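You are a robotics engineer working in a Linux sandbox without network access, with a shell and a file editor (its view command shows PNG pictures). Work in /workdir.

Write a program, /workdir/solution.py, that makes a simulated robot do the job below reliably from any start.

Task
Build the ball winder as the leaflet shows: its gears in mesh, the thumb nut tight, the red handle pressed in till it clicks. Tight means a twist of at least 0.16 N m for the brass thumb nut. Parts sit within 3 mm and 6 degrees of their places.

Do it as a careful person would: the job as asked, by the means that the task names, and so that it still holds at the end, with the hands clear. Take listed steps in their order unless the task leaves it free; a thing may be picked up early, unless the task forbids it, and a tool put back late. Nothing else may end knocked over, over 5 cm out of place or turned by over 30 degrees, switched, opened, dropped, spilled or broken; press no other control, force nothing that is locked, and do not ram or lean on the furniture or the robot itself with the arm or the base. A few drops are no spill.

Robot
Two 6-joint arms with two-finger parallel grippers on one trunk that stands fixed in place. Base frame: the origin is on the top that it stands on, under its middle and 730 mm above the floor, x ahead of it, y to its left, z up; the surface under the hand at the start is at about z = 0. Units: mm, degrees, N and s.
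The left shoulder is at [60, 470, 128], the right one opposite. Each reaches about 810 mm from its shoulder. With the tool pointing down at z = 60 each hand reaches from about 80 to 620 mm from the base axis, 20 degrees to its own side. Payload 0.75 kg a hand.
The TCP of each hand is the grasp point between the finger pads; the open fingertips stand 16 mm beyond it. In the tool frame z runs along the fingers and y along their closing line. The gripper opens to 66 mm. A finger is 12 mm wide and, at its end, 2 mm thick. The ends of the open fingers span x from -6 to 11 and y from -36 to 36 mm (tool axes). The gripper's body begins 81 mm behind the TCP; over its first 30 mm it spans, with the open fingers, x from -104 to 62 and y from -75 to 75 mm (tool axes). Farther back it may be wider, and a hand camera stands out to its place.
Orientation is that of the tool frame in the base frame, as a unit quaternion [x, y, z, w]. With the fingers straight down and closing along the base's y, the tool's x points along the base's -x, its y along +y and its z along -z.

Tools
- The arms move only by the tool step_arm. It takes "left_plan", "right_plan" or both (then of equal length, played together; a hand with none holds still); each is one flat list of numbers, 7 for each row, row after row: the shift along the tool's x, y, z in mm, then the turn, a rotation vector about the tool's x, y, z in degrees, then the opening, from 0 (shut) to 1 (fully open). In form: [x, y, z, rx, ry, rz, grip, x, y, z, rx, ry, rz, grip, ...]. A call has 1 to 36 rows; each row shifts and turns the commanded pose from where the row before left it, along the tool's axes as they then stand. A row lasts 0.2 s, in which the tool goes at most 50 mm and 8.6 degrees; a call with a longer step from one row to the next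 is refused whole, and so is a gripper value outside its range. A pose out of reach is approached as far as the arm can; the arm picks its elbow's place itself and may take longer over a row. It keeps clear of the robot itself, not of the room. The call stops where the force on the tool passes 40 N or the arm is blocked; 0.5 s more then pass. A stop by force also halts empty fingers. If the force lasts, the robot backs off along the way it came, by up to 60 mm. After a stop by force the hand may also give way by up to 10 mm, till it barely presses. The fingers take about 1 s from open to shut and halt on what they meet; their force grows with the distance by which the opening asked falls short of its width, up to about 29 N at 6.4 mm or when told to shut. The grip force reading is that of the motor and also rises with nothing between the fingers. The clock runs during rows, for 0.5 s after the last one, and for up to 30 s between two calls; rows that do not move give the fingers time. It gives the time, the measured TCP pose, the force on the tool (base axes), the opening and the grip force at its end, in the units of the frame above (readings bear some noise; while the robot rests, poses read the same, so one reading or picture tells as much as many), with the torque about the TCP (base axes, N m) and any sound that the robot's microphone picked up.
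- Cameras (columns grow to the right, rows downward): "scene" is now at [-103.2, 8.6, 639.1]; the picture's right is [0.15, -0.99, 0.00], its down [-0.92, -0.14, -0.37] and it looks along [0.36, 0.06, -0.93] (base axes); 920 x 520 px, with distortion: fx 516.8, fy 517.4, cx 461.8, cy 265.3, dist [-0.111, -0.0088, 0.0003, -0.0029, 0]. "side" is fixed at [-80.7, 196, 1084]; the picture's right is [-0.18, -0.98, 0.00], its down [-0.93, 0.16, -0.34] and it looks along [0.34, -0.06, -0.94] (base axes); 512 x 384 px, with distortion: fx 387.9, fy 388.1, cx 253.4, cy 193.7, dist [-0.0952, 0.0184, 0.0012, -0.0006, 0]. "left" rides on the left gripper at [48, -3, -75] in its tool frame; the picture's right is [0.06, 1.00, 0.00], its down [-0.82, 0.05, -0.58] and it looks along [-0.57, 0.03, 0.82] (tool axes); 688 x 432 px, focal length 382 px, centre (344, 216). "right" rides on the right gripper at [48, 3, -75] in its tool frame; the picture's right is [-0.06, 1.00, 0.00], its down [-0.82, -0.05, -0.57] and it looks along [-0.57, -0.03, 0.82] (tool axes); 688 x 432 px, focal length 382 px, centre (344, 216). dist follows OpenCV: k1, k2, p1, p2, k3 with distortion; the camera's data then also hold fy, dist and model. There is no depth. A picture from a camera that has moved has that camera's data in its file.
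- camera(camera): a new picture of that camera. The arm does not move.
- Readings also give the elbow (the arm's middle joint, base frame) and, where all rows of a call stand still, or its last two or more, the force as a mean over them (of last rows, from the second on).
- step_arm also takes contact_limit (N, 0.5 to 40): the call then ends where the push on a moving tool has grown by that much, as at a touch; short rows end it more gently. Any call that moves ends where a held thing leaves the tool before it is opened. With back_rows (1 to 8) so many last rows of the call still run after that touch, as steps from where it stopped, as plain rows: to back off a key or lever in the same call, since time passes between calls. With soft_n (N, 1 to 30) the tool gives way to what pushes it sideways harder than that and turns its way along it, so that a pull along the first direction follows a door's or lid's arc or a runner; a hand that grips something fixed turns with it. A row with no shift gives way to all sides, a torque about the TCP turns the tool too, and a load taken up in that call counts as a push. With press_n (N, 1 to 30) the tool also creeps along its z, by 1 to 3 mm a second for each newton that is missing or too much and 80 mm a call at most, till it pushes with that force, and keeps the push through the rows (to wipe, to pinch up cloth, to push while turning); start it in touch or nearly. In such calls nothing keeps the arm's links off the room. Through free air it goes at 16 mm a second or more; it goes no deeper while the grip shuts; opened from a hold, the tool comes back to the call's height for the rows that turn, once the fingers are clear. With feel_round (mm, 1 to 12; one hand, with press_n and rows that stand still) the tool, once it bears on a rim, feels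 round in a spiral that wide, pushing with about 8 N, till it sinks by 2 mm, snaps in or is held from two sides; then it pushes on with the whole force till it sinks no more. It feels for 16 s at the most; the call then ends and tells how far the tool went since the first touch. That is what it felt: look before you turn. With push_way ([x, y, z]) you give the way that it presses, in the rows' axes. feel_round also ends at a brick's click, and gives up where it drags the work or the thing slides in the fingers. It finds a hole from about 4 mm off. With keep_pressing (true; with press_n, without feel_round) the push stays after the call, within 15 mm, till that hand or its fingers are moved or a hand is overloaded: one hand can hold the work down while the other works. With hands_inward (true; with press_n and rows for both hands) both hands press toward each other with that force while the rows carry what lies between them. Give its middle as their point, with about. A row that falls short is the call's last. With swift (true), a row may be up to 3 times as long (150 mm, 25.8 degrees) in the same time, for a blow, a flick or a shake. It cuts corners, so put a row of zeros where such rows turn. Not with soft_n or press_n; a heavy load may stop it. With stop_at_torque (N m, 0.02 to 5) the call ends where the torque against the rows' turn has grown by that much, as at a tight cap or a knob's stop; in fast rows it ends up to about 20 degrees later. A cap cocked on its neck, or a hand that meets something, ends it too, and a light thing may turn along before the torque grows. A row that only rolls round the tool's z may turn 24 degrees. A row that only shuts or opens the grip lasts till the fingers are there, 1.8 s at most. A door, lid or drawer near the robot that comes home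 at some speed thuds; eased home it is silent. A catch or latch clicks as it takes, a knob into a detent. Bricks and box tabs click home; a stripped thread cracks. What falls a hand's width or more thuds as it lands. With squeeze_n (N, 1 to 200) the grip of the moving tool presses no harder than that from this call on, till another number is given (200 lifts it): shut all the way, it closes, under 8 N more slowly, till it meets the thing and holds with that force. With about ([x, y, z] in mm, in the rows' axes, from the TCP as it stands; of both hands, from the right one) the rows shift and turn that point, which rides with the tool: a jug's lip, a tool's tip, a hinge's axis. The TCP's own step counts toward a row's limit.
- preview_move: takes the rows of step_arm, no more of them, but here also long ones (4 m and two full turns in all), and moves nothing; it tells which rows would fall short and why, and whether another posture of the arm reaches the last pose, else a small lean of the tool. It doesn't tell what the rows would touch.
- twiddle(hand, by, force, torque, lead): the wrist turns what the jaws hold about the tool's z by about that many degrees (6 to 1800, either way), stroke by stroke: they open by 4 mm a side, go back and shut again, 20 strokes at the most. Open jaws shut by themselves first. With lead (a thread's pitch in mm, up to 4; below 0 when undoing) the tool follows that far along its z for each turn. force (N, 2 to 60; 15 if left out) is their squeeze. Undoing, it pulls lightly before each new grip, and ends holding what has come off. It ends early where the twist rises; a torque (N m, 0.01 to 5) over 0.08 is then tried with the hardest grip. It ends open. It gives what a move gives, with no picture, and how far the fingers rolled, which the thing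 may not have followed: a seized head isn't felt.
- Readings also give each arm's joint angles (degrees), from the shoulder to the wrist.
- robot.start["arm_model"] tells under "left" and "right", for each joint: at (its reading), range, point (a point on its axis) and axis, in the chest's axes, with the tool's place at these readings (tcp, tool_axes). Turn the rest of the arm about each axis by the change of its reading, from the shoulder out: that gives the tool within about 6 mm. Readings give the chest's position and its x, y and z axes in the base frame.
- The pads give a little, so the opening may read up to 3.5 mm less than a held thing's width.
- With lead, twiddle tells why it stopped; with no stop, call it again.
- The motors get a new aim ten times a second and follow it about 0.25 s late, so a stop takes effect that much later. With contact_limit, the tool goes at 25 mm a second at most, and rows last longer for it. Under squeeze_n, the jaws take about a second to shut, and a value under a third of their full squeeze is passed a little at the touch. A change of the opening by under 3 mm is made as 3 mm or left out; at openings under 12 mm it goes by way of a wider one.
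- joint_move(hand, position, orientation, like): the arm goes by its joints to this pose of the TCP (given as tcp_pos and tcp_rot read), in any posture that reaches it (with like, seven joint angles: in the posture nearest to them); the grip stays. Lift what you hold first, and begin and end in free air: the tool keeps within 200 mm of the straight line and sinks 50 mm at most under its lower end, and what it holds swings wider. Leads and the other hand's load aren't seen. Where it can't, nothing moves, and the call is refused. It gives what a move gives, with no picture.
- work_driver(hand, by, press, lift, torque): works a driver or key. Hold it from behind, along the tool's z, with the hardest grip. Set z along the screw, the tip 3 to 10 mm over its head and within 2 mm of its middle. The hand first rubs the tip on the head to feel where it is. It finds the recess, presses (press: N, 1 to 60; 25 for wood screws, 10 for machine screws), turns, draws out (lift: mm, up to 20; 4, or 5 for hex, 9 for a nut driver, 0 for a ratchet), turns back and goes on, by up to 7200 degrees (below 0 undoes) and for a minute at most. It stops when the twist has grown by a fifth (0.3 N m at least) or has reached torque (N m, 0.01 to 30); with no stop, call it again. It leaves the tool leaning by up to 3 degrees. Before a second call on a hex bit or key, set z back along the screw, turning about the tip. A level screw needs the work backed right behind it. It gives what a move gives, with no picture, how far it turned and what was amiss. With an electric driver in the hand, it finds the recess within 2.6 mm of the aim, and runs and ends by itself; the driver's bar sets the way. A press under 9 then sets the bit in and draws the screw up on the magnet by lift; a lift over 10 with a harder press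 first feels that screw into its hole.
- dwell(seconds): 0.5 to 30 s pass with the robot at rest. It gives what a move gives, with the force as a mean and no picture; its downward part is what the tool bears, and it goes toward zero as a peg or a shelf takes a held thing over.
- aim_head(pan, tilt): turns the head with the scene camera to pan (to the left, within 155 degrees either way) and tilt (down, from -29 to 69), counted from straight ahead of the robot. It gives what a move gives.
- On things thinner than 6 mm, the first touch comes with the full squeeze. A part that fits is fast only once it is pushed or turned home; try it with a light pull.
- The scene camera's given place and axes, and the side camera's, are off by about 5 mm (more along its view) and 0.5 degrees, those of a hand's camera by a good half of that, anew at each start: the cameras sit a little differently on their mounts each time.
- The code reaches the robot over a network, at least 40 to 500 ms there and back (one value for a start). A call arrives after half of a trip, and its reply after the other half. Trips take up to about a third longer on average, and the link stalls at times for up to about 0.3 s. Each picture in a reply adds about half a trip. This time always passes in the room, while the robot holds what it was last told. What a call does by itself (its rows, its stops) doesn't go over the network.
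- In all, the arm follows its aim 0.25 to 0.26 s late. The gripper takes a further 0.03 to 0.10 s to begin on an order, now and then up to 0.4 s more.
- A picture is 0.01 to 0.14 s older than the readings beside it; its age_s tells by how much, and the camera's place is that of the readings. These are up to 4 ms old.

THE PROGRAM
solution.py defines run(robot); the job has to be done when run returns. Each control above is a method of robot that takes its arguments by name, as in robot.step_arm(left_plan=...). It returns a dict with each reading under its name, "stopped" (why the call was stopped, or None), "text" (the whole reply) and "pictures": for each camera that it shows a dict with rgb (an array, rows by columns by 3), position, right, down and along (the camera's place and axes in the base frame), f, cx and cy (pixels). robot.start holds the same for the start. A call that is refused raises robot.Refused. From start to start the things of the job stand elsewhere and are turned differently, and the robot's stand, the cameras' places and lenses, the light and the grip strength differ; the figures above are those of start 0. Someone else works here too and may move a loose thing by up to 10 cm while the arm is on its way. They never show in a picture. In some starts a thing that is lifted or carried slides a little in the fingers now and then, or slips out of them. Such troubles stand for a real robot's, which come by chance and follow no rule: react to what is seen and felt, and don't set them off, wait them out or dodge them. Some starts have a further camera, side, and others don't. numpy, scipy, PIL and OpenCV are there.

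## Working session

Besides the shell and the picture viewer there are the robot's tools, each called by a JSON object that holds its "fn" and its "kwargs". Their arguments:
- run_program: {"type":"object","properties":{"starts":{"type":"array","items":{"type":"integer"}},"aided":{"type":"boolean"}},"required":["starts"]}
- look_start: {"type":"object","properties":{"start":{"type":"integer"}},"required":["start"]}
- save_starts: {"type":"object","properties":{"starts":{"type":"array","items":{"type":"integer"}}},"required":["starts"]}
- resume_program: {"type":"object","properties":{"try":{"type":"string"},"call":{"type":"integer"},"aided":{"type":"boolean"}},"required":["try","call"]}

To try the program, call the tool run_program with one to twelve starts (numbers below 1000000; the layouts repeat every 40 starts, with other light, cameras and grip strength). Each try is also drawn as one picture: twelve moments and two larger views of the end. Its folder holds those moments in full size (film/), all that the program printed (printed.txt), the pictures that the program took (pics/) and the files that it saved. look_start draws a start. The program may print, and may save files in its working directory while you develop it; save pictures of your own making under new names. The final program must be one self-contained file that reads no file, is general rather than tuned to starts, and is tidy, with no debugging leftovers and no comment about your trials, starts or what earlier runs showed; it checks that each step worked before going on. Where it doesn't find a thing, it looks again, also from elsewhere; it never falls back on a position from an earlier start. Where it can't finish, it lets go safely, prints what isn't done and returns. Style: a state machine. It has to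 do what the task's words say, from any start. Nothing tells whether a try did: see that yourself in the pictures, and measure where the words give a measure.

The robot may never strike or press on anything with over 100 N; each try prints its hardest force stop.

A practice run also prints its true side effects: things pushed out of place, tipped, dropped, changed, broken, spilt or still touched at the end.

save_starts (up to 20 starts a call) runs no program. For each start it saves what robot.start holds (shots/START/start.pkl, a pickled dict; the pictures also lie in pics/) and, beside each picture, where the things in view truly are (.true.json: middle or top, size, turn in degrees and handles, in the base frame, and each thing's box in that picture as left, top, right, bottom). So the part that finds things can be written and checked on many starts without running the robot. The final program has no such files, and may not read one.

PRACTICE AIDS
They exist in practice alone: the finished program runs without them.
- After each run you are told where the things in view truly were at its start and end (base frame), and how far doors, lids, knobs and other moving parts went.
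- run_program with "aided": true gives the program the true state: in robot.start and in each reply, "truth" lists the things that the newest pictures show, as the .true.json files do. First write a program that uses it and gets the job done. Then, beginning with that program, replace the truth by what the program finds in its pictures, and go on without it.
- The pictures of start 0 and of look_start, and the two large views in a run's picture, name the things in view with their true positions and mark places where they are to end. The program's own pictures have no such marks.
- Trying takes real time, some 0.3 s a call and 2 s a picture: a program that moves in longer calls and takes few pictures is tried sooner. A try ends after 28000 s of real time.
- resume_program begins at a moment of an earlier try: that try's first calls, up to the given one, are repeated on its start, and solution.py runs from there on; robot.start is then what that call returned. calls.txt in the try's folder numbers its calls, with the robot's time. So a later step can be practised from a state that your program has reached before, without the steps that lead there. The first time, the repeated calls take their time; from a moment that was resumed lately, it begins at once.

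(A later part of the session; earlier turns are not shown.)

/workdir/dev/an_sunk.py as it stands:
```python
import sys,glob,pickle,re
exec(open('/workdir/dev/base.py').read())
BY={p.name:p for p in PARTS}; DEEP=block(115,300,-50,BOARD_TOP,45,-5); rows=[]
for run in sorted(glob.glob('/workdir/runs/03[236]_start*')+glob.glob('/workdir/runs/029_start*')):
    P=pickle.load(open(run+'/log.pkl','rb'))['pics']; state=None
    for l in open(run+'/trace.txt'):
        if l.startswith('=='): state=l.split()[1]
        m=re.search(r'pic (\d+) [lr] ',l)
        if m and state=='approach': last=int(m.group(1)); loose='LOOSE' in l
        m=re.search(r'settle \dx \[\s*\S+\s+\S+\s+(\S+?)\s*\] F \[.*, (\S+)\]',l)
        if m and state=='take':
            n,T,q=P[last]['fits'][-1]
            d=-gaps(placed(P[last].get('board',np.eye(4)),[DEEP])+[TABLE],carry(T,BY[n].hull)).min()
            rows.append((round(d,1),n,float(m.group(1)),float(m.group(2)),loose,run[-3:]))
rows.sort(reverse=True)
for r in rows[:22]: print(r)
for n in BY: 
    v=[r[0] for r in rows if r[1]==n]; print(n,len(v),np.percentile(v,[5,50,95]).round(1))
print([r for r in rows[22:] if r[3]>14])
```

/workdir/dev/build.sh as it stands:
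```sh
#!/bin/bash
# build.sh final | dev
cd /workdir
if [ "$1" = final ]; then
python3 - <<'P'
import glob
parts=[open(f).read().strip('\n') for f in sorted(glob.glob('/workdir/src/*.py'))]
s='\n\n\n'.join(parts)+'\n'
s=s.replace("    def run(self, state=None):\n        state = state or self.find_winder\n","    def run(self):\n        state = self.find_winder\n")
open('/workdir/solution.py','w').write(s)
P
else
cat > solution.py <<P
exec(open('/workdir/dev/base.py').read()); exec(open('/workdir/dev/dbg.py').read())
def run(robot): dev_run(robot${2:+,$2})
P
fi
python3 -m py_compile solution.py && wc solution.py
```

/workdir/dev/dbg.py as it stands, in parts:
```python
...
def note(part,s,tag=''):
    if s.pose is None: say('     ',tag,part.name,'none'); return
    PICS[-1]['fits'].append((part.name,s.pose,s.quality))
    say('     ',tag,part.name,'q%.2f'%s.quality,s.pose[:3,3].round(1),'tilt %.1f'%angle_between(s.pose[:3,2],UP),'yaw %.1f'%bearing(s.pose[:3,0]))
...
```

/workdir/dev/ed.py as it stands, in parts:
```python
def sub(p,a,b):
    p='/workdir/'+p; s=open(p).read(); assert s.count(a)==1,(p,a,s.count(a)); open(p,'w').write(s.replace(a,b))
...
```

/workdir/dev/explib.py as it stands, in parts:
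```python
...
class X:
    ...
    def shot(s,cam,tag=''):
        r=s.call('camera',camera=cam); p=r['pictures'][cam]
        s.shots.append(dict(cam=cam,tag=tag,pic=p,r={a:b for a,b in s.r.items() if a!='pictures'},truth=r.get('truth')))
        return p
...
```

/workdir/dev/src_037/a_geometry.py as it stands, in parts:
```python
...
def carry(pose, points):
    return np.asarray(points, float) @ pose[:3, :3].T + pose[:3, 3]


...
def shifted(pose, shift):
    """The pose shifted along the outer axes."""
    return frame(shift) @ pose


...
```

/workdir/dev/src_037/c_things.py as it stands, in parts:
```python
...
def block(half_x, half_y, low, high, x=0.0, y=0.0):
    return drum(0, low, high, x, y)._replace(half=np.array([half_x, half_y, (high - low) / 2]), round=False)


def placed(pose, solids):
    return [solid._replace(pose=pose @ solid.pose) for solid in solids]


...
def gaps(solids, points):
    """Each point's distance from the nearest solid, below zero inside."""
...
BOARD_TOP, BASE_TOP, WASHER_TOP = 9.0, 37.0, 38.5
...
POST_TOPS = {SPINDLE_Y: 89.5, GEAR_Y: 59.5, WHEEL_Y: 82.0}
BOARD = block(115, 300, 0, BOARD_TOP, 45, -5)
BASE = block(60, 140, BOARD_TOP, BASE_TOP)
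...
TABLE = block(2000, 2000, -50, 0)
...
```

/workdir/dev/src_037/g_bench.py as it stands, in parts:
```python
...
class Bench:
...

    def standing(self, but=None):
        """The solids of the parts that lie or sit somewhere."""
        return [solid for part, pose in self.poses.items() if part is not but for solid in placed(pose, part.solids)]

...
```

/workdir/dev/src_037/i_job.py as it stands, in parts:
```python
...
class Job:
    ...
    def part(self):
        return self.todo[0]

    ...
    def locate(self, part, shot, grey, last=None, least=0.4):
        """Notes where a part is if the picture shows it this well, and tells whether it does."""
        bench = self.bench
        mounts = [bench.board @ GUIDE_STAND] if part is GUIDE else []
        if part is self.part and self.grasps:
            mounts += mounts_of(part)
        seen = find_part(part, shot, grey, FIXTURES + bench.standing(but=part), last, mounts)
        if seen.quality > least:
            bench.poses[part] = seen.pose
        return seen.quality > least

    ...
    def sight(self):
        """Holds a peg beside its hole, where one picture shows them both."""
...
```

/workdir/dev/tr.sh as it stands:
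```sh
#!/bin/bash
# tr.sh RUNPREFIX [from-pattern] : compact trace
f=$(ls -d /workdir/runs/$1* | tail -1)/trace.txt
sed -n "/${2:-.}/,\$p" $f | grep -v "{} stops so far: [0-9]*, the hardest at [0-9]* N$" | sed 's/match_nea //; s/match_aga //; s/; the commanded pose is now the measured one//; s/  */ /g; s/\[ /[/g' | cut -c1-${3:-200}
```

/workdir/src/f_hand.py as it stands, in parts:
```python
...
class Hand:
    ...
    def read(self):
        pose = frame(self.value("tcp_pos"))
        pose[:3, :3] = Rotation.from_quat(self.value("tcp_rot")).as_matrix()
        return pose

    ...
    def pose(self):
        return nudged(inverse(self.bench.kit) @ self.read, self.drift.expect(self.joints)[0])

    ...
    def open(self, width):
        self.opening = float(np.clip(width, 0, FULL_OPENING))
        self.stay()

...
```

```bash
cd /workdir && cat src/f_hand.py
```

```text
# ---------------------------------------------------------------- the hands

class Setback(Exception):
    """A step did not work; the message says how."""


class Drift:
    """Learns, as a Gaussian process over the joint angles, how the tool lies off its reading."""

    STEADY = np.diag(np.square([0.7] * 6 + [3, 3, 3, 3, 3, 3.5] + [8, 8, 2, 0.3, 0.3, 0.8]))
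    SMOOTH = np.diag(np.square([0.1, 0.2, 0.25, 0.3, 0.3, 0.4]))
    LOCAL = np.diag(np.square([0.4, 0.4, 0.5, 0.2, 0.2, 0.2]))
    SINGLE = np.diag(np.square([0.2, 0.2, 0.3, 0.08, 0.08, 0.08]))

    def __init__(self, chain):
        self.chain, self.sites, self.evidence, self.pull = chain, [], [], []
        self.mix, self.weights = np.zeros((0, 0)), np.zeros(0)

    def site(self, joints):
        pose, jacobian = self.chain.forward(joints)
        back, outer = pose[:3, :3].T, np.zeros((6, 6))
        outer[:3, :3] = outer[3:, 3:] = back
        outer[:3, 3:] = np.radians(back @ np.cross(np.eye(3), pose[:3, 3]).T)
        return joints, np.hstack([jacobian, np.eye(6), outer])

    def kernel(self, left, right):
        (qa, a), (qb, b) = (map(np.array, zip(*sites)) for sites in (left, right))
        apart = np.sum(((qa[:, None] - qb) * (1, 1, 1, 1, 1, 0.5)) ** 2, 2)[:, None, :, None]
        steady = np.einsum("iak,jbk->iajb", a @ self.STEADY, b)
        smooth = np.einsum("iak,jbk->iajb", a[..., :6] @ self.SMOOTH, b[..., :6])
        total = steady + smooth * np.exp(-apart / 2400) + self.LOCAL[:, None] * np.exp(-apart / 200)
        return total.reshape(6 * len(left), -1)

    def expect(self, joints):
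        """The tool's twist off its reading at these joint angles, and its covariance."""
        here = [self.site(joints)]
        covariance = self.kernel(here, here) + self.SINGLE
        if not self.sites:
            return np.zeros(6), covariance
        link = self.kernel(here, self.sites)
        return link @ self.weights, covariance - link @ self.mix @ link.T

    def learn(self, joints, fit):
        """Takes in a fit that was made round the expected twist."""
        twist, covariance = self.expect(joints)
        self.pull.append(fit.evidence @ (twist + fit.x) + np.linalg.solve(covariance, fit.x))
        self.evidence.append(fit.evidence)
        self.sites.append(self.site(joints))
        self.forget(keep=50)

    def forget(self, keep=0):
        """Keeps the first three fits and so many of the latest."""
        for notes in (self.pull, self.evidence, self.sites):
            del notes[3:max(len(notes) - keep, 0)]
        if self.sites:
            evidence = block_diag(*self.evidence)
            kernel = self.kernel(self.sites, self.sites) + np.kron(np.eye(len(self.sites)), self.SINGLE)
            gain = np.linalg.inv(np.eye(len(kernel)) + evidence @ kernel)
            self.mix, self.weights = gain @ evidence, gain @ np.concatenate(self.pull)


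class Hand:
    """One arm with its gripper and camera. Its poses are true poses in the kit's frame."""

    def __init__(self, bench, side):
        self.bench, self.side, self.sense = bench, side, 1 if side == "left" else -1
        self.chain = Chain(bench.reading["arm_model"][side], bench.reading)
        self.drift, self.clockwise = Drift(self.chain), np.sign(self.chain.forward(self.joints)[1][5, 5])
        self.mount = inverse(self.read) @ Shot(bench.picture(side)).pose
        self.aim, self.slack = self.joints, np.zeros(6)
        self.opening, self.grey = FULL_OPENING, np.full(3, 4.6)
        self.load = self.held = None

    def value(self, name):
        return self.bench.reading[f"{self.side}_{name}"]

    @property
    def read(self):
        pose = frame(self.value("tcp_pos"))
        pose[:3, :3] = Rotation.from_quat(self.value("tcp_rot")).as_matrix()
        return pose

    @property
    def joints(self):
        angles = np.array(self.value("joint angles"))[self.chain.used]
        exact = self.chain.solve(self.read, angles)
        return angles if exact is None else exact

    @property
    def pose(self):
        return nudged(inverse(self.bench.kit) @ self.read, self.drift.expect(self.joints)[0])

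    @property
    def width(self):
        return self.value("grip_width")

    @property
    def rolled(self):
        """The wrist's last angle, clockwise as the tool looks."""
        return self.joints[5] * self.clockwise

    @property
    def shoulder(self):
        return carry(inverse(self.bench.kit), self.chain.points[0])

    @property
    def holds(self):
        return self.load is not None and self.width > 5

    def joints_for(self, target):
        """The joint readings at which the tool truly is at a pose, or None."""
        joints = self.chain.posture(self.bench.kit @ target)
        if joints is None:
            return None
        twist = self.drift.expect(joints)[0]
        return self.chain.solve(self.bench.kit @ target @ inverse(frame(twist[:3], twist[3:])), joints)

    # -- moving

    def play(self, rows, **options):
        """Runs rows of six numbers at the present opening; tells why they stopped, if they did."""
        for first in range(0, len(rows), 36):
            plan = [float(v) for row in rows[first:first + 36] for v in (*row, self.opening / FULL_OPENING)]
            stopped = self.bench.call("step_arm", **{f"{self.side}_plan": plan}, **options)["stopped"]
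            if stopped:
                self.aim, self.slack = self.joints, np.zeros(6)
                return stopped
        return None

    def stay(self, rows=(), **options):
        """Runs rows that leave the arm's aim alone, and notes how far the fingers' work pulls it through its slack."""
        before = self.joints
        stopped = self.play([*rows] + [np.zeros(6)] * 2, **options)
        if not stopped:
            self.slack = self.slack - np.r_[(self.joints - before)[:5], 0]
        return stopped

    def roll(self, angle, step, **options):
        """Turns the tool about its own axis, clockwise as it looks."""
        count = int(abs(angle) / step) + 1
        self.aim = self.aim + np.eye(6)[5] * angle * self.clockwise
        return self.stay([np.eye(6)[5] * angle / count] * count, **options)

    def push(self, force, rows, **options):
        """Presses along the tool, which leaves every joint's slack taken up that way."""
        self.play([np.zeros(6)] * rows, press_n=force, **options)
        self.aim = self.joints
        way = np.linalg.solve(self.chain.forward(self.aim)[1], np.eye(6)[2])
        self.slack = self.play_at(self.read) * np.clip(20 * way, -1, 1)

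    def catch_up(self):
        """In free air: takes the aim back to the arm, if that could not follow it."""
        if np.linalg.norm((self.chain.forward(self.aim - self.slack)[0] - self.read)[:3, 3]) > 15:
            self.aim = self.joints + self.slack

    def play_at(self, pose):
        """How far each joint trails its aim through friction, which grows with the reach."""
        reach = np.linalg.norm((carry(pose, (0, 0, -100)) - self.chain.points[0])[:2])
        return np.array([0.08, 0.2 + 0.0019 * reach, 0.38, 0.08, 0.15, 0.08])

    def rows_to(self, targets, step):
        """Rows along straight lines through the targets that also take up the joints' slack."""
        rows, joints, forward = [], self.joints, lambda angles: self.chain.forward(angles)[0]
        for target in targets:
            start, end = joints, self.joints_for(target)
            if end is None:
                raise Setback(f"the {self.side} arm cannot reach there")
            first, last = forward(start), forward(end)
            length = np.linalg.norm(last[:3, 3] - first[:3, 3])
            turn = max(np.abs(end - start).max(), np.linalg.norm(turn_of(inverse(first) @ last)))
            count = int(max(length / step, turn / 4.5)) + 1
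            for share in np.arange(1, count + 1) / count:
                share -= 0.4 * np.sin(2 * np.pi * share) / (2 * np.pi)
                pose = forward(start + share * (end - start))
                pose[:3, 3] = first[:3, 3] + share * (last[:3, 3] - first[:3, 3])
                reached = self.chain.solve(pose, joints)
                if reached is None:
                    raise Setback(f"the {self.side} arm finds no way there")
                slack = np.clip(self.slack + 10 * (reached - joints), -self.play_at(pose), self.play_at(pose))
                aim = self.aim + reached - joints + slack - self.slack
                rows += split_row(inverse(forward(self.aim)) @ forward(aim))
                self.aim, self.slack, joints = aim, slack, reached
        return rows

    def glide(self, *targets, step=28.0, **options):
        aim, slack = self.aim, self.slack
        try:
            rows = self.rows_to(targets, step)
        except Setback:
            self.aim, self.slack = aim, slack
            raise
        return self.play(rows + [np.zeros(6)], **options)

    def settle(self, target, across, along, tries=5):
        """Corrects the tool until it is this near its target, across and along its axis; held up, it goes no deeper."""
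        before = np.inf
        for _ in range(tries):
            x, y, z, *turn = twist_of(inverse(target) @ self.pose)
            if z < 0 and (abs(z - before) < 0.3 or self.value("force")[2] > 16):
                target, z = backed(target, -z), 0.0
            if np.hypot(x, y) < across and abs(z) < along and np.linalg.norm(turn) < 1.0:
                return
            if self.glide(target, step=10):
                return
            before = z

    def back_off(self, distance):
        """Draws the tool back along its axis, as far as the arm can."""
        try:
            self.glide(backed(self.pose, distance), step=14)
        except Setback:
            self.play([np.eye(6)[2] * -distance / 4] * 4)
            self.aim, self.slack = self.joints, np.zeros(6)

    def open(self, width):
        self.opening = float(np.clip(width, 0, FULL_OPENING))
        self.stay()

    def release(self, room):
        """Eases the grip, so that the part is not flicked, then opens this much wider than it."""
        width = self.width
        shares = np.clip(width + np.array([-2, -2, 1, 1, 4, 4, room, room]), 0, FULL_OPENING) / FULL_OPENING
        self.opening = float(shares[-1] * FULL_OPENING)
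        plan = [v for share in shares for v in [0.0] * 6 + [float(share)]]
        self.bench.call("step_arm", **{f"{self.side}_plan": plan})

    # -- seeing

    def find_mount(self):
        """Fits the camera's seat on the gripper to the edges of the fingers, half open and open."""
        pairs, found = [], []
        for opening in (30, FULL_OPENING):
            self.open(opening)
            pairs.append((Shot(self.bench.picture(self.side)), finger_outline(self.width)))
        for shift in product((-5, 0, 5), (-5, 0, 5), range(-15, 16, 6)):
            guess = self.mount @ frame(shift)
            views = [(shot, lambda x: inverse(nudged(guess, x)), lambda _, edges=edges: edges) for shot, edges in pairs]
            fit = fit_outlines(views, np.diag([2, 2, 3, 0.3, 0.3, 0.3]) ** 2, (12, 8, 5, 3, 2), 20)
            found.append(Sighting(nudged(guess, fit.x), fit.support))
        return best_of(found)

    def look(self):
        """A picture with its true pose, found from the kit's edges where these show."""
        shot, joints = Shot(self.bench.picture(self.side)), self.joints
        shot.blocked = finger_cover(shot, self.mount, self.width)
        tool, covariance = self.pose, self.drift.expect(joints)[1]
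        doubt = np.sqrt(np.diag(covariance))
        search = int(min(6 * np.hypot(doubt[:2].max(), 3 * doubt[3:5].max()), 70))
        solids = self.bench.loads() + self.bench.standing() + self.bench.beside(self)
        fit = fit_kit(shot, lambda x: nudged(tool, x) @ self.mount, covariance, self.bench.board, solids,
                      *(((20, 12, 8, 5, 3, 2), search) if search > 12 else ((6, 4, 3, 2), 0)))
        shot.anchored = fit.support > 0.6 and fit.count > 25
        if shot.anchored:
            self.drift.learn(joints, fit)
        shot.pose = self.pose @ self.mount
        grey = mat_grey(shot, FIXTURES + solids)
        self.grey = self.grey if grey is None else grey
        return shot


def split_row(step):
    """A step as one row, or as several where it is too long for one."""
    twist = twist_of(step)
    count = int(max(np.linalg.norm(twist[:3]) / 48, np.linalg.norm(twist[3:]) / 8.3)) + 1
    turn = frame(turn=-twist[3:] / count)[:3, :3]
    return [np.r_[np.linalg.matrix_power(turn, k) @ twist[:3], twist[3:]] / count for k in range(count)]
```

```bash
cd /workdir && python3 - <<'P'
exec(open('dev/ed.py').read())
sub('src/c_things.py',"BOARD = block(115, 300, 0, BOARD_TOP, 45, -5)","BOARD = block(115, 300, -50, BOARD_TOP, 45, -5)")
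sub('src/g_bench.py','''    def standing(self, but=None):
''','''    def note(self, part, pose, shot):
        """Notes where a part shows; a fit that lies in the ground is drawn up along the line of sight."""
        depth = -gaps(placed(self.board, [BOARD]) + [TABLE], carry(pose, part.hull)).min()
        way = shot.pose[:3, 3] - carry(pose, part.middle)
        self.poses[part] = shifted(pose, way / way[2] * max(depth - 1, 0))

    def standing(self, but=None):
''')
sub('src/i_job.py','''        if seen.quality > least:
            bench.poses[part] = seen.pose
''','''        if seen.quality > least:
            bench.note(part, seen.pose, shot)
''')
sub('src/i_job.py','''            bench.poses[part] = seen.pose
            found = seen.quality >''','''            bench.note(part, seen.pose, shot)
            found = seen.quality >''')
P
grep -n "BOARD\b" src/*.py; dev/build.sh dev
```

```text
src/c_things.py:54:BOARD = block(115, 300, -50, BOARD_TOP, 45, -5)
src/c_things.py:58:FIXTURES = [BOARD, BASE, HOLDER]
src/g_bench.py:28:        depth = -gaps(placed(self.board, [BOARD]) + [TABLE], carry(pose, part.hull)).min()
src/g_bench.py:65:        solids, level, room = self.obstacles() + self.beside(hand) + [BOARD, TABLE], None, -np.inf
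src/h_plans.py:50:    return (short(nearest, 6) ** 2 + 20 * short(nearest, 1.5) ** 2 + 8 * short(least(fingers, [BOARD, TABLE]), 1.5) ** 2
src/h_plans.py:51:            + short(least(body, solids + [BOARD, TABLE]), 20) ** 2 / 8
  2   5 115 solution.py
```

{"fn": "run_program", "kwargs": {"starts": [225,265,305,204,209,213]}}

```text
start 225: the program ran to its end; ended at 670 s after 321 calls; force stops 0; side effects: none; picture: runs/038_start225/film.png
truly, at the start (base frame, mm): small gear middle [271.0, -167.0, 20.0], turned -155.0 degrees; yarn spindle middle [289.0, 61.0, 67.0], turned 9.0 degrees; crank wheel middle [65.0, -250.0, 23.0], turned -106.0 degrees; yarn guide middle [250.0, 220.0, 63.0], turned -90.0 degrees; brass thumb nut middle [251.0, -48.0, 16.0], turned 145.0 degrees; crank handle middle [55.0, 228.0, 8.0], turned -179.0 degrees; ball winder leaflet middle [481.0, 248.0, 133.0], turned -87.0 degrees; red jumper middle [466.0, -157.0, 24.0], its own corners (two of the hem, then the upper outer ends) [[479.0, -61.0, 5.0], [554.0, -243.0, 3.0], [491.0, -200.0, 8.0], [411.0, -162.0, 3.0]], the middle of its top edge [532.0, -133.0, 1.0], 20% lying open
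truly, at the end (base frame, mm): small gear middle [144.0, -25.0, 50.0], turned -159.0 degrees; yarn spindle middle [144.0, 17.0, 96.0], turned 27.0 degrees; crank wheel middle [144.0, -103.0, 54.0], turned -171.0 degrees; yarn guide middle [145.0, 92.0, 73.0], turned -92.0 degrees; brass thumb nut middle [144.0, -103.0, 77.0], turned 131.0 degrees; crank handle middle [107.0, -109.0, 76.0], turned -66.0 degrees; ball winder leaflet middle [481.0, 248.0, 133.0], turned -87.0 degrees; red jumper middle [466.0, -157.0, 24.0], its own corners (two of the hem, then the upper outer ends) [[479.0, -61.0, 5.0], [554.0, -243.0, 3.0], [491.0, -200.0, 8.0], [411.0, -162.0, 3.0]], the middle of its top edge [532.0, -133.0, 1.0], 20% lying open
Setback: the crank wheel is not where it was.
The ball winder is built.

start 265: the program ran to its end; ended at 672 s after 305 calls; force stops 0; side effects: none; picture: runs/038_start265/film.png
truly, at the start (base frame, mm): small gear middle [271.0, -167.0, 20.0], turned -155.0 degrees; yarn spindle middle [289.0, 61.0, 67.0], turned 9.0 degrees; crank wheel middle [65.0, -250.0, 23.0], turned -106.0 degrees; yarn guide middle [250.0, 220.0, 63.0], turned -90.0 degrees; brass thumb nut middle [251.0, -48.0, 16.0], turned 145.0 degrees; crank handle middle [55.0, 228.0, 8.0], turned -179.0 degrees; ball winder leaflet middle [481.0, 248.0, 133.0], turned -87.0 degrees; red jumper middle [466.0, -157.0, 24.0], its own corners (two of the hem, then the upper outer ends) [[479.0, -61.0, 5.0], [554.0, -243.0, 3.0], [491.0, -200.0, 8.0], [411.0, -162.0, 3.0]], the middle of its top edge [532.0, -133.0, 1.0], 20% lying open; winder project board middle [190.0, -30.0, 14.0], turned -90.0 degrees; ball winder base middle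 [145.0, -25.0, 49.0], turned -90.0 degrees
truly, at the end (base frame, mm): small gear middle [145.0, -26.0, 50.0], turned -162.0 degrees; yarn spindle middle [145.0, 17.0, 96.0], turned 29.0 degrees; crank wheel middle [145.0, -103.0, 54.0], turned -169.0 degrees; yarn guide middle [145.0, 92.0, 73.0], turned -92.0 degrees; brass thumb nut middle [145.0, -103.0, 77.0], turned 108.0 degrees; crank handle middle [109.0, -110.0, 76.0], turned -68.0 degrees; ball winder leaflet middle [481.0, 248.0, 133.0], turned -87.0 degrees; red jumper middle [466.0, -157.0, 24.0], its own corners (two of the hem, then the upper outer ends) [[479.0, -61.0, 5.0], [554.0, -243.0, 3.0], [491.0, -200.0, 8.0], [411.0, -162.0, 3.0]], the middle of its top edge [532.0, -133.0, 1.0], 20% lying open
The ball winder is built.

start 305: the program ran to its end; ended at 589 s after 305 calls; force stops 0; side effects: none; picture: runs/038_start305/film.png
truly, at the start (base frame, mm): small gear middle [271.0, -167.0, 20.0], turned -155.0 degrees; yarn spindle middle [289.0, 61.0, 67.0], turned 9.0 degrees; crank wheel middle [65.0, -250.0, 23.0], turned -106.0 degrees; yarn guide middle [250.0, 220.0, 63.0], turned -90.0 degrees; brass thumb nut middle [251.0, -48.0, 16.0], turned 145.0 degrees; crank handle middle [55.0, 228.0, 8.0], turned -179.0 degrees; ball winder leaflet middle [481.0, 248.0, 133.0], turned -87.0 degrees; red jumper middle [466.0, -157.0, 24.0], its own corners (two of the hem, then the upper outer ends) [[479.0, -61.0, 5.0], [554.0, -243.0, 3.0], [491.0, -200.0, 8.0], [411.0, -162.0, 3.0]], the middle of its top edge [532.0, -133.0, 1.0], 20% lying open; winder project board middle [190.0, -30.0, 14.0], turned -90.0 degrees; ball winder base middle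 [145.0, -25.0, 49.0], turned -90.0 degrees
truly, at the end (base frame, mm): small gear middle [145.0, -24.0, 50.0], turned -163.0 degrees; yarn spindle middle [145.0, 18.0, 96.0], turned -2.0 degrees; crank wheel middle [145.0, -101.0, 54.0], turned -168.0 degrees; yarn guide middle [145.0, 93.0, 73.0], turned -90.0 degrees; brass thumb nut middle [145.0, -102.0, 77.0], turned 131.0 degrees; crank handle middle [109.0, -109.0, 76.0], turned -68.0 degrees; ball winder leaflet middle [481.0, 248.0, 133.0], turned -87.0 degrees; red jumper middle [466.0, -157.0, 24.0], its own corners (two of the hem, then the upper outer ends) [[479.0, -61.0, 5.0], [554.0, -243.0, 3.0], [491.0, -200.0, 8.0], [411.0, -162.0, 3.0]], the middle of its top edge [532.0, -133.0, 1.0], 20% lying open
The ball winder is built.

start 204: the program ran to its end; ended at 629 s after 318 calls; force stops 0; side effects: none; picture: runs/038_start204/film.png
truly, at the start (base frame, mm): small gear middle [296.0, -136.0, 20.0], turned -143.0 degrees; yarn spindle middle [109.0, 270.0, 67.0], turned 165.0 degrees; crank wheel middle [80.0, -212.0, 24.0], turned 131.0 degrees; yarn guide middle [250.0, 270.0, 63.0], turned -90.0 degrees; brass thumb nut middle [259.0, 149.0, 16.0], turned 53.0 degrees; crank handle middle [336.0, 170.0, 8.0], turned 168.0 degrees; ball winder leaflet middle [474.0, 226.0, 133.0], turned -92.0 degrees; red jumper middle [466.0, -107.0, 24.0], its own corners (two of the hem, then the upper outer ends) [[479.0, -11.0, 5.0], [554.0, -193.0, 3.0], [491.0, -150.0, 8.0], [411.0, -113.0, 3.0]], the middle of its top edge [532.0, -83.0, 1.0], 20% lying open; winder project board middle [190.0, 20.0, 14.0], turned -90.0 degrees; ball winder base middle [145.0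, 25.0, 49.0], turned -90.0 degrees
truly, at the end (base frame, mm): small gear middle [144.0, 28.0, 50.0], turned 131.0 degrees; yarn spindle middle [145.0, 70.0, 96.0], turned -171.0 degrees; crank wheel middle [144.0, -50.0, 54.0], turned 76.0 degrees; yarn guide middle [145.0, 145.0, 73.0], turned -90.0 degrees; brass thumb nut middle [144.0, -49.0, 77.0], turned 103.0 degrees; crank handle middle [153.0, -14.0, 76.0], turned -127.0 degrees; ball winder leaflet middle [474.0, 226.0, 133.0], turned -92.0 degrees
The ball winder is built.

start 209: the program ran to its end; ended at 729 s after 357 calls; force stops 0; side effects: none; picture: runs/038_start209/film.png
truly, at the start (base frame, mm): small gear middle [299.0, 149.0, 20.0], turned -154.0 degrees; yarn spindle middle [93.0, 287.0, 67.0], turned 51.0 degrees; crank wheel middle [100.0, -187.0, 24.0], turned -178.0 degrees; yarn guide middle [250.0, 270.0, 63.0], turned -90.0 degrees; brass thumb nut middle [315.0, -139.0, 9.0], turned 137.0 degrees; crank handle middle [317.0, -7.0, 13.0], turned -39.0 degrees; ball winder leaflet middle [460.0, 233.0, 133.0], turned -89.0 degrees; red jumper middle [466.0, -107.0, 24.0], its own corners (two of the hem, then the upper outer ends) [[479.0, -11.0, 5.0], [554.0, -193.0, 3.0], [491.0, -150.0, 8.0], [411.0, -113.0, 3.0]], the middle of its top edge [532.0, -83.0, 1.0], 20% lying open; winder project board middle [190.0, 20.0, 14.0], turned -90.0 degrees; ball winder base middle [145.0, 25.0, 49.0], turned -90.0 degrees
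truly, at the end (base frame, mm): small gear middle [145.0, 27.0, 50.0], turned -133.0 degrees; yarn spindle middle [145.0, 69.0, 96.0], turned 56.0 degrees; crank wheel middle [145.0, -50.0, 54.0], turned 141.0 degrees; yarn guide middle [145.0, 144.0, 73.0], turned -92.0 degrees; brass thumb nut middle [145.0, -50.0, 77.0], turned -92.0 degrees; crank handle middle [116.0, -27.0, 76.0], turned -154.0 degrees; ball winder leaflet middle [460.0, 233.0, 133.0], turned -89.0 degrees
Setback: the right arm was stopped: stopped in row 4 (right hand): the held thing left the tool; the commanded pose is now the measured one.
The ball winder is built.

start 213: the program ran to its end; ended at 565 s after 319 calls; force stops 0; side effects: none; picture: runs/038_start213/film.png
truly, at the start (base frame, mm): small gear middle [284.0, 118.0, 20.0], turned -156.0 degrees; yarn spindle middle [113.0, 245.0, 67.0], turned -34.0 degrees; crank wheel middle [211.0, -208.0, 24.0], turned 55.0 degrees; yarn guide middle [250.0, 270.0, 63.0], turned -90.0 degrees; brass thumb nut middle [315.0, -39.0, 9.0], turned 145.0 degrees; crank handle middle [305.0, 220.0, 15.0], turned 5.0 degrees; red jumper middle [466.0, -107.0, 24.0], its own corners (two of the hem, then the upper outer ends) [[479.0, -11.0, 5.0], [554.0, -193.0, 3.0], [491.0, -150.0, 8.0], [411.0, -112.0, 3.0]], the middle of its top edge [532.0, -83.0, 1.0], 20% lying open; winder project board middle [190.0, 20.0, 14.0], turned -90.0 degrees; ball winder base middle [145.0, 25.0, 49.0], turned -90.0 degrees; ball winder leaflet middle [496.0, 247.0, 133.0], turned -93.0 degrees
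truly, at the end (base frame, mm): small gear middle [143.0, 26.0, 50.0], turned -133.0 degrees; yarn spindle middle [144.0, 68.0, 96.0], turned -15.0 degrees; crank wheel middle [142.0, -52.0, 54.0], turned 44.0 degrees; yarn guide middle [145.0, 143.0, 73.0], turned -91.0 degrees; brass thumb nut middle [142.0, -51.0, 77.0], turned -12.0 degrees; crank handle middle [169.0, -26.0, 76.0], turned 50.0 degrees; ball winder leaflet middle [496.0, 247.0, 133.0], turned -93.0 degrees
The ball winder is built.
```

```bash
cd /workdir && sed -i "s#sorted(glob.glob('/workdir/runs/03\[236\]_start\*')+glob.glob('/workdir/runs/029_start\*'))#sorted(glob.glob('/workdir/runs/038_start*'))#" dev/an_sunk.py && python3 dev/an_sunk.py; for s in 225 265 305; do echo "--- $s"; dev/tr.sh 038_start$s "== choose.*handle" 150 | head -32; done
```

```text
(np.float64(6.6), 'handle', 0.3, 1.5, True, '265')
(np.float64(5.7), 'handle', -0.5, 5.6, False, '225')
(np.float64(2.9), 'handle', 0.6, 8.0, False, '305')
(np.float64(2.4), 'crank wheel', -1.2, 6.7, True, '225')
(np.float64(2.3), 'handle', 0.2, 4.1, False, '204')
(np.float64(1.4), 'handle', -1.1, 4.8, True, '213')
(np.float64(0.9), 'crank wheel', -0.8, 6.4, False, '265')
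(np.float64(0.9), 'crank wheel', -1.0, 5.9, False, '305')
(np.float64(0.8), 'handle', -0.5, 5.2, True, '209')
(np.float64(0.6), 'small gear', -0.1, 7.3, False, '213')
(np.float64(0.3), 'small gear', 0.3, 1.6, False, '305')
(np.float64(0.3), 'small gear', -0.9, 5.2, False, '265')
(np.float64(0.3), 'crank wheel', 1.3, 2.5, False, '209')
(np.float64(0.1), 'small gear', -0.1, 5.6, False, '225')
(np.float64(0.1), 'small gear', -1.2, 5.8, True, '209')
(np.float64(-0.0), 'thumb nut', -1.2, 4.8, False, '204')
(np.float64(-0.0), 'spindle', -1.3, 6.5, False, '209')
(np.float64(-0.0), 'small gear', -0.2, 11.4, True, '204')
(np.float64(0.0), 'crank wheel', -0.7, 5.8, False, '213')
(np.float64(-0.1), 'thumb nut', 0.8, 4.0, False, '225')
(np.float64(-0.1), 'thumb nut', -0.5, 3.9, False, '265')
(np.float64(-0.1), 'spindle', 0.9, 2.9, False, '204')
small gear 6 [0.  0.2 0.5]
spindle 6 [-0.9 -0.6 -0. ]
crank wheel 7 [-0.2  0.3  1.9]
thumb nut 6 [-0.8 -0.2 -0. ]
handle 6 [1.  2.6 6.4]
yarn guide 6 [-2.  -1.8 -1.6]
[]
--- 225
== choose [239] t=505.0 real=822 handle right
== approach [239] t=505.0 real=826 handle left
 [242] pic 61 l d=0.9/0.2 at [-90.2 241.6 71.7] w 22.9
 match_lyi handle q0.75 [-89.8 219.9 4.4] tilt 85.0 yaw -179.5
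 [243] settle 0x [0.4 0. -1.2] F [0.4, -0.6, 5.5]
 [244] pic 62 l d=0.7/0.1 at [-90.2 241.9 41.9] w 22.9
 match_lyi handle q0.84 [-89.9 217. 1.7] tilt 88.0 yaw -179.5
== take [244] t=523.5 real=849 handle left
 [246] settle 0x [-0.7 0.8 -0.5] F [0.5, 0.7, 5.6]
 [249] pic 63 l LOOSE d=0.0/0.0 at [-91.4 239.7 47.3] w 11.1
 handle q0.93 [-91. 218.9 33.7] tilt 86.5 yaw -179.5
== route [249] t=534.0 real=859 handle left
== hand_over [249] t=534.0 real=860 handle left
 [253] pic 64 l d=0.5/0.2 at [80.3 31.6 177.8] w 11.1
 handle q0.73 [86.5 34.3 153.5] tilt 44.4 yaw -42.8
 [256] settle 0x [1.3 0.6 0.3] F [-1.3, -10.2, -1.9]
 [257] pic 65 r d=3.3/0.6 at [26.9 -23.9 225.8] w 44.8
 handle q0.63 [86.6 33.2 155. ] tilt 44.3 yaw -42.7
 [258] settle 0x [0.3 0.5 1.6] F [-2.2, -10.5, -1.1]
 [259] pic 66 r d=0.2/0.0 at [41.7 -8.3 214.2] w 44.8
 handle q0.65 [85.8 34.6 155.6] tilt 44.7 yaw -42.1
 [263] settle 3x [-0.5 -0.7 0.2] F [-0.6, -9.6, -1.3]
 [270] pic 67 r d=0.4/0.1 at [51.9 6.2 202.5] w 17.4
 handle q0.76 [86.5 34.1 155.2] tilt 44.3 yaw -42.5
== route [270] t=575.2 real=916 handle right
== sight [270] t=575.2 real=916 handle right
 [274] pic 68 r d=0.8/0.2 at [-48. -72.5 127.8] w 17.4
 handle q0.72 [-49.3 -74.4 63.1] tilt 0.3 yaw -80.0
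 crank wheel q0.68 [-0.2 -74.8 38.9] tilt 0.3 yaw -168.6
 find_cran crank wheel q0.72 [-0.2 -74.8 38.9] tilt 0.3 yaw -168.6
== enter [274] t=582.3 real=926 handle right
 [275] glide to [-36.4 -82.1 57.6] miss [-1. -0. -0.8] [-0.3 0. -0.1] F [0.2, 12.8, 0.7]
--- 265
== choose [225] t=498.3 real=840 handle right
== approach [225] t=498.3 real=845 handle left
 [228] pic 58 l d=5.5/0.9 at [-89.7 254. 72.2] w 31.5
 match_lyi handle q0.79 [-89.1 225.3 -0.3] tilt 84.2 yaw -179.7
 [229] settle 0x [0. 1.4 -0.6] F [0.2, -0.2, 6.2]
 [230] pic 59 l LOOSE d=0.0/0.0 at [-87.9 248.4 40.8] w 22.7
 match_lyi handle q0.85 [-88.2 224.5 -0.1] tilt 87.0 yaw -179.2
== take [230] t=517.6 real=869 handle left
 [233] settle 1x [0.1 0.2 0.3] F [1.2, -3.0, 1.5]
 [236] pic 60 l LOOSE d=0.0/0.0 at [-89.9 248.8 47.1] w 10.9
 handle q0.91 [-89.8 227.2 33.2] tilt 85.4 yaw -179.7
== route [236] t=528.9 real=880 handle left
== hand_over [236] t=528.9 real=880 handle left
 [240] pic 61 l d=1.3/0.4 at [84.1 23.4 177.9] w 10.9
 handle q0.80 [90.8 26.9 152.9] tilt 44.1 yaw -42.7
 [243] settle 0x [1.6 -0.1 1.6] F [-1.2, -8.3, -1.1]
 [244] pic 62 r d=2.5/0.6 at [32.9 -29.8 225.1] w 44.7
 handle q0.70 [90.3 26.2 152.8] tilt 44.7 yaw -42.8
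 [245] settle 0x [1. -0. 0.1] F [-2.4, -9.9, -0.7]
 [246] pic 63 r d=0.2/0.1 at [44.7 -16.8 212.5] w 44.7
 handle q0.81 [90. 26.4 153.1] tilt 44.7 yaw -42.6
 [248] settle 1x [0.1 -0.8 0.9] F [-3.0, -10.1, -1.6]
 [255] pic 64 r d=0.4/0.1 at [55.9 -2.1 199. ] w 17.2
 handle q0.79 [90.5 26.5 152.6] tilt 44.5 yaw -42.4
== route [255] t=569.5 real=937 handle right
== sight [255] t=569.5 real=937 handle right
 [259] pic 65 r d=0.6/0.1 at [-47.7 -73.6 128.3] w 17.4
 handle q0.77 [-48.7 -74.3 63.5] tilt 0.5 yaw -80.2
 crank wheel q0.65 [-0.5 -74.6 39.1] tilt 0.4 yaw -168.5
 find_cran crank wheel q0.66 [-0.5 -74.6 39.1] tilt 0.4 yaw -168.5
== enter [259] t=577.0 real=948 handle right
 [260] glide to [-36.8 -81.9 57.6] miss [-0.8 -0.1 -1.1] [-0.2 0.2 0.1] F [-0.3, 12.5, 0.6]
--- 305
== choose [225] t=438.5 real=770 handle right
== approach [225] t=438.5 real=774 handle left
 [228] pic 59 l d=1.3/0.2 at [-92.2 247.7 75.2] w 31.9
 match_lyi handle q0.82 [-90. 217.6 3.4] tilt 85.5 yaw -179.8
 [229] settle 0x [-0.3 0.2 -1.8] F [-0.5, -1.4, 6.2]
 [230] pic 60 l d=0.1/0.0 at [-89.7 239.5 41.7] w 22.9
 match_lyi handle q0.84 [-90.1 217. 2.7] tilt 86.1 yaw -180.0
== take [230] t=456.2 real=797 handle left
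 [232] settle 0x [-0.2 0.9 0.6] F [-0.4, -1.1, 8.0]
 [235] pic 61 l LOOSE d=0.0/0.0 at [-89.4 239.6 45. ] w 11.0
 handle q0.89 [-89.2 218.6 32.5] tilt 86.0 yaw -179.7
== route [235] t=465.1 real=806 handle left
== hand_over [235] t=465.1 real=807 handle left
 [239] pic 62 l d=0.8/0.2 at [77.5 23.1 175.8] w 11.0
 handle q0.79 [84.3 27. 152.3] tilt 44.6 yaw -43.1
 [242] settle 0x [1.2 0. 0.2] F [-2.3, -10.1, -1.3]
 [243] pic 63 r d=1.2/0.5 at [26.3 -29.8 225.4] w 44.1
 handle q0.67 [84.1 26.2 154.4] tilt 44.6 yaw -43.1
 [244] settle 0x [-0.7 1.4 1.2] F [-2.3, -9.1, 0.5]
 [245] pic 64 r d=0.3/0.1 at [37.3 -14.7 213.7] w 44.1
 handle q0.73 [83.6 26.1 154.9] tilt 44.7 yaw -43.0
 [247] settle 1x [-0.1 -0.5 -0.1] F [-2.6, -10.4, -1.6]
 [254] pic 65 r d=0.3/0.1 at [48.8 -2.5 202.1] w 17.4
 handle q0.80 [84.3 26.2 154.8] tilt 44.7 yaw -42.9
== route [254] t=501.8 real=860 handle right
== sight [254] t=501.8 real=860 handle right
 [258] pic 66 r d=0.5/0.2 at [-48.8 -72.4 126.3] w 17.4
 handle q0.79 [-49.5 -73.8 60.2] tilt 0.5 yaw -80.1
 crank wheel q0.72 [-0.2 -74.8 39. ] tilt 0.2 yaw -168.0
 find_cran crank wheel q0.73 [-0.2 -74.8 39. ] tilt 0.2 yaw -168.0
== enter [258] t=508.3 real=870 handle right
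 [259] glide to [-36.4 -82.5 57.6] miss [-0.6 0.4 -0.2] [0. -0. -0.2] F [0.3, 12.7, 1.0]
```

View /workdir/runs/038_start209/film.png

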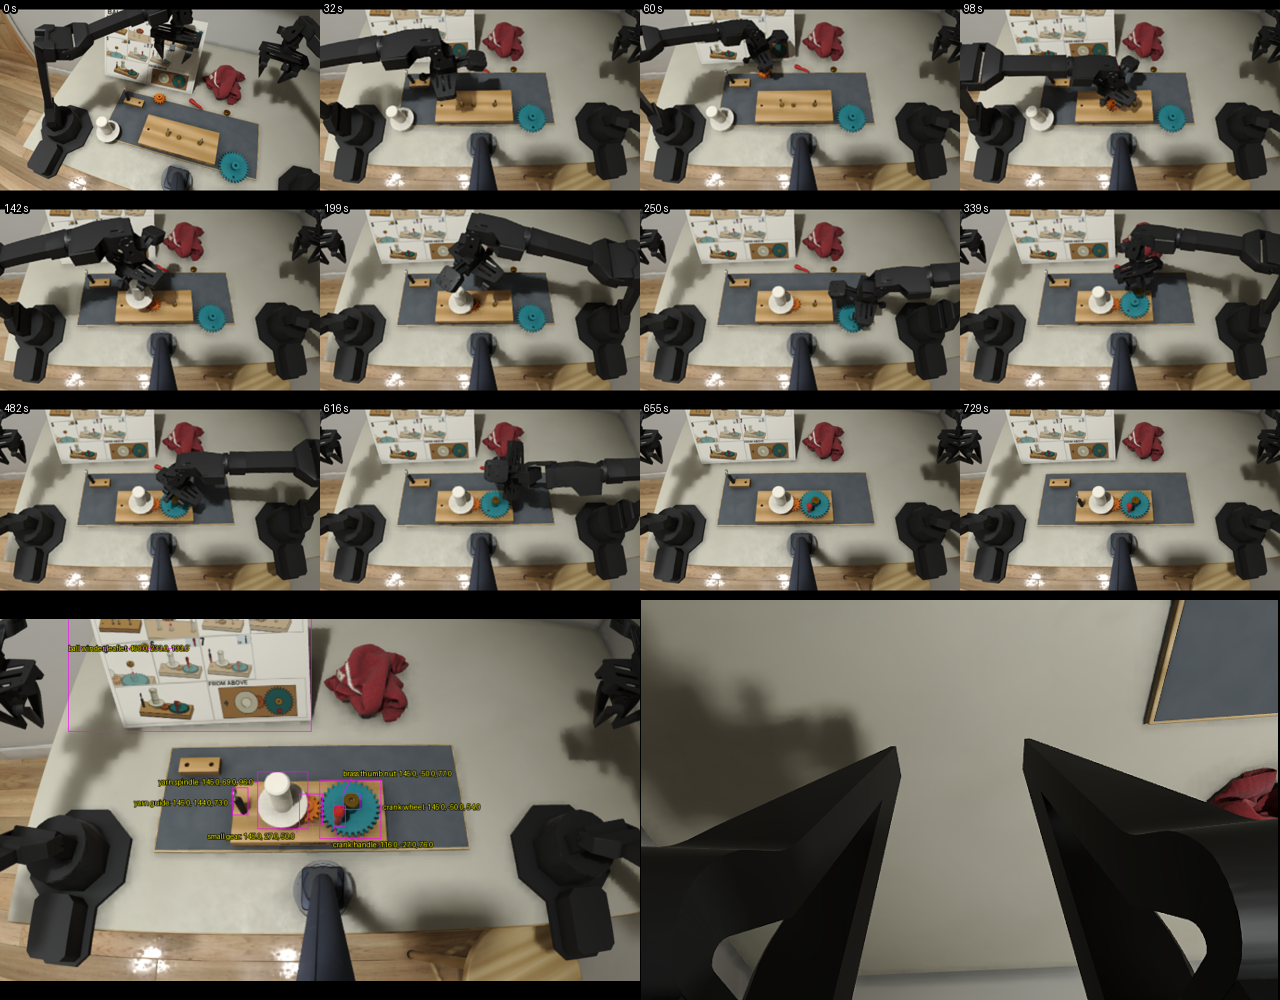

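```bash
cd /workdir && dev/build.sh final && python3 dev/unused.py; cp solution.py dev/solution_039.py; rm -rf dev/src_039; cp -r src dev/src_039; grep -n "open(\|import \|pickle\|truth" solution.py | grep -v "hand.open\|self.open\|giver.open\|def open"; awk 'length>120' solution.py | wc -l
```

```text
  2159  12970 103326 solution.py
longest line 120 over 120: 0
6:from collections import namedtuple
7:from contextlib import suppress
8:from itertools import product
10:import cv2
11:import numpy as np
12:from scipy.linalg import block_diag
13:from scipy.spatial.transform import Rotation
0
```

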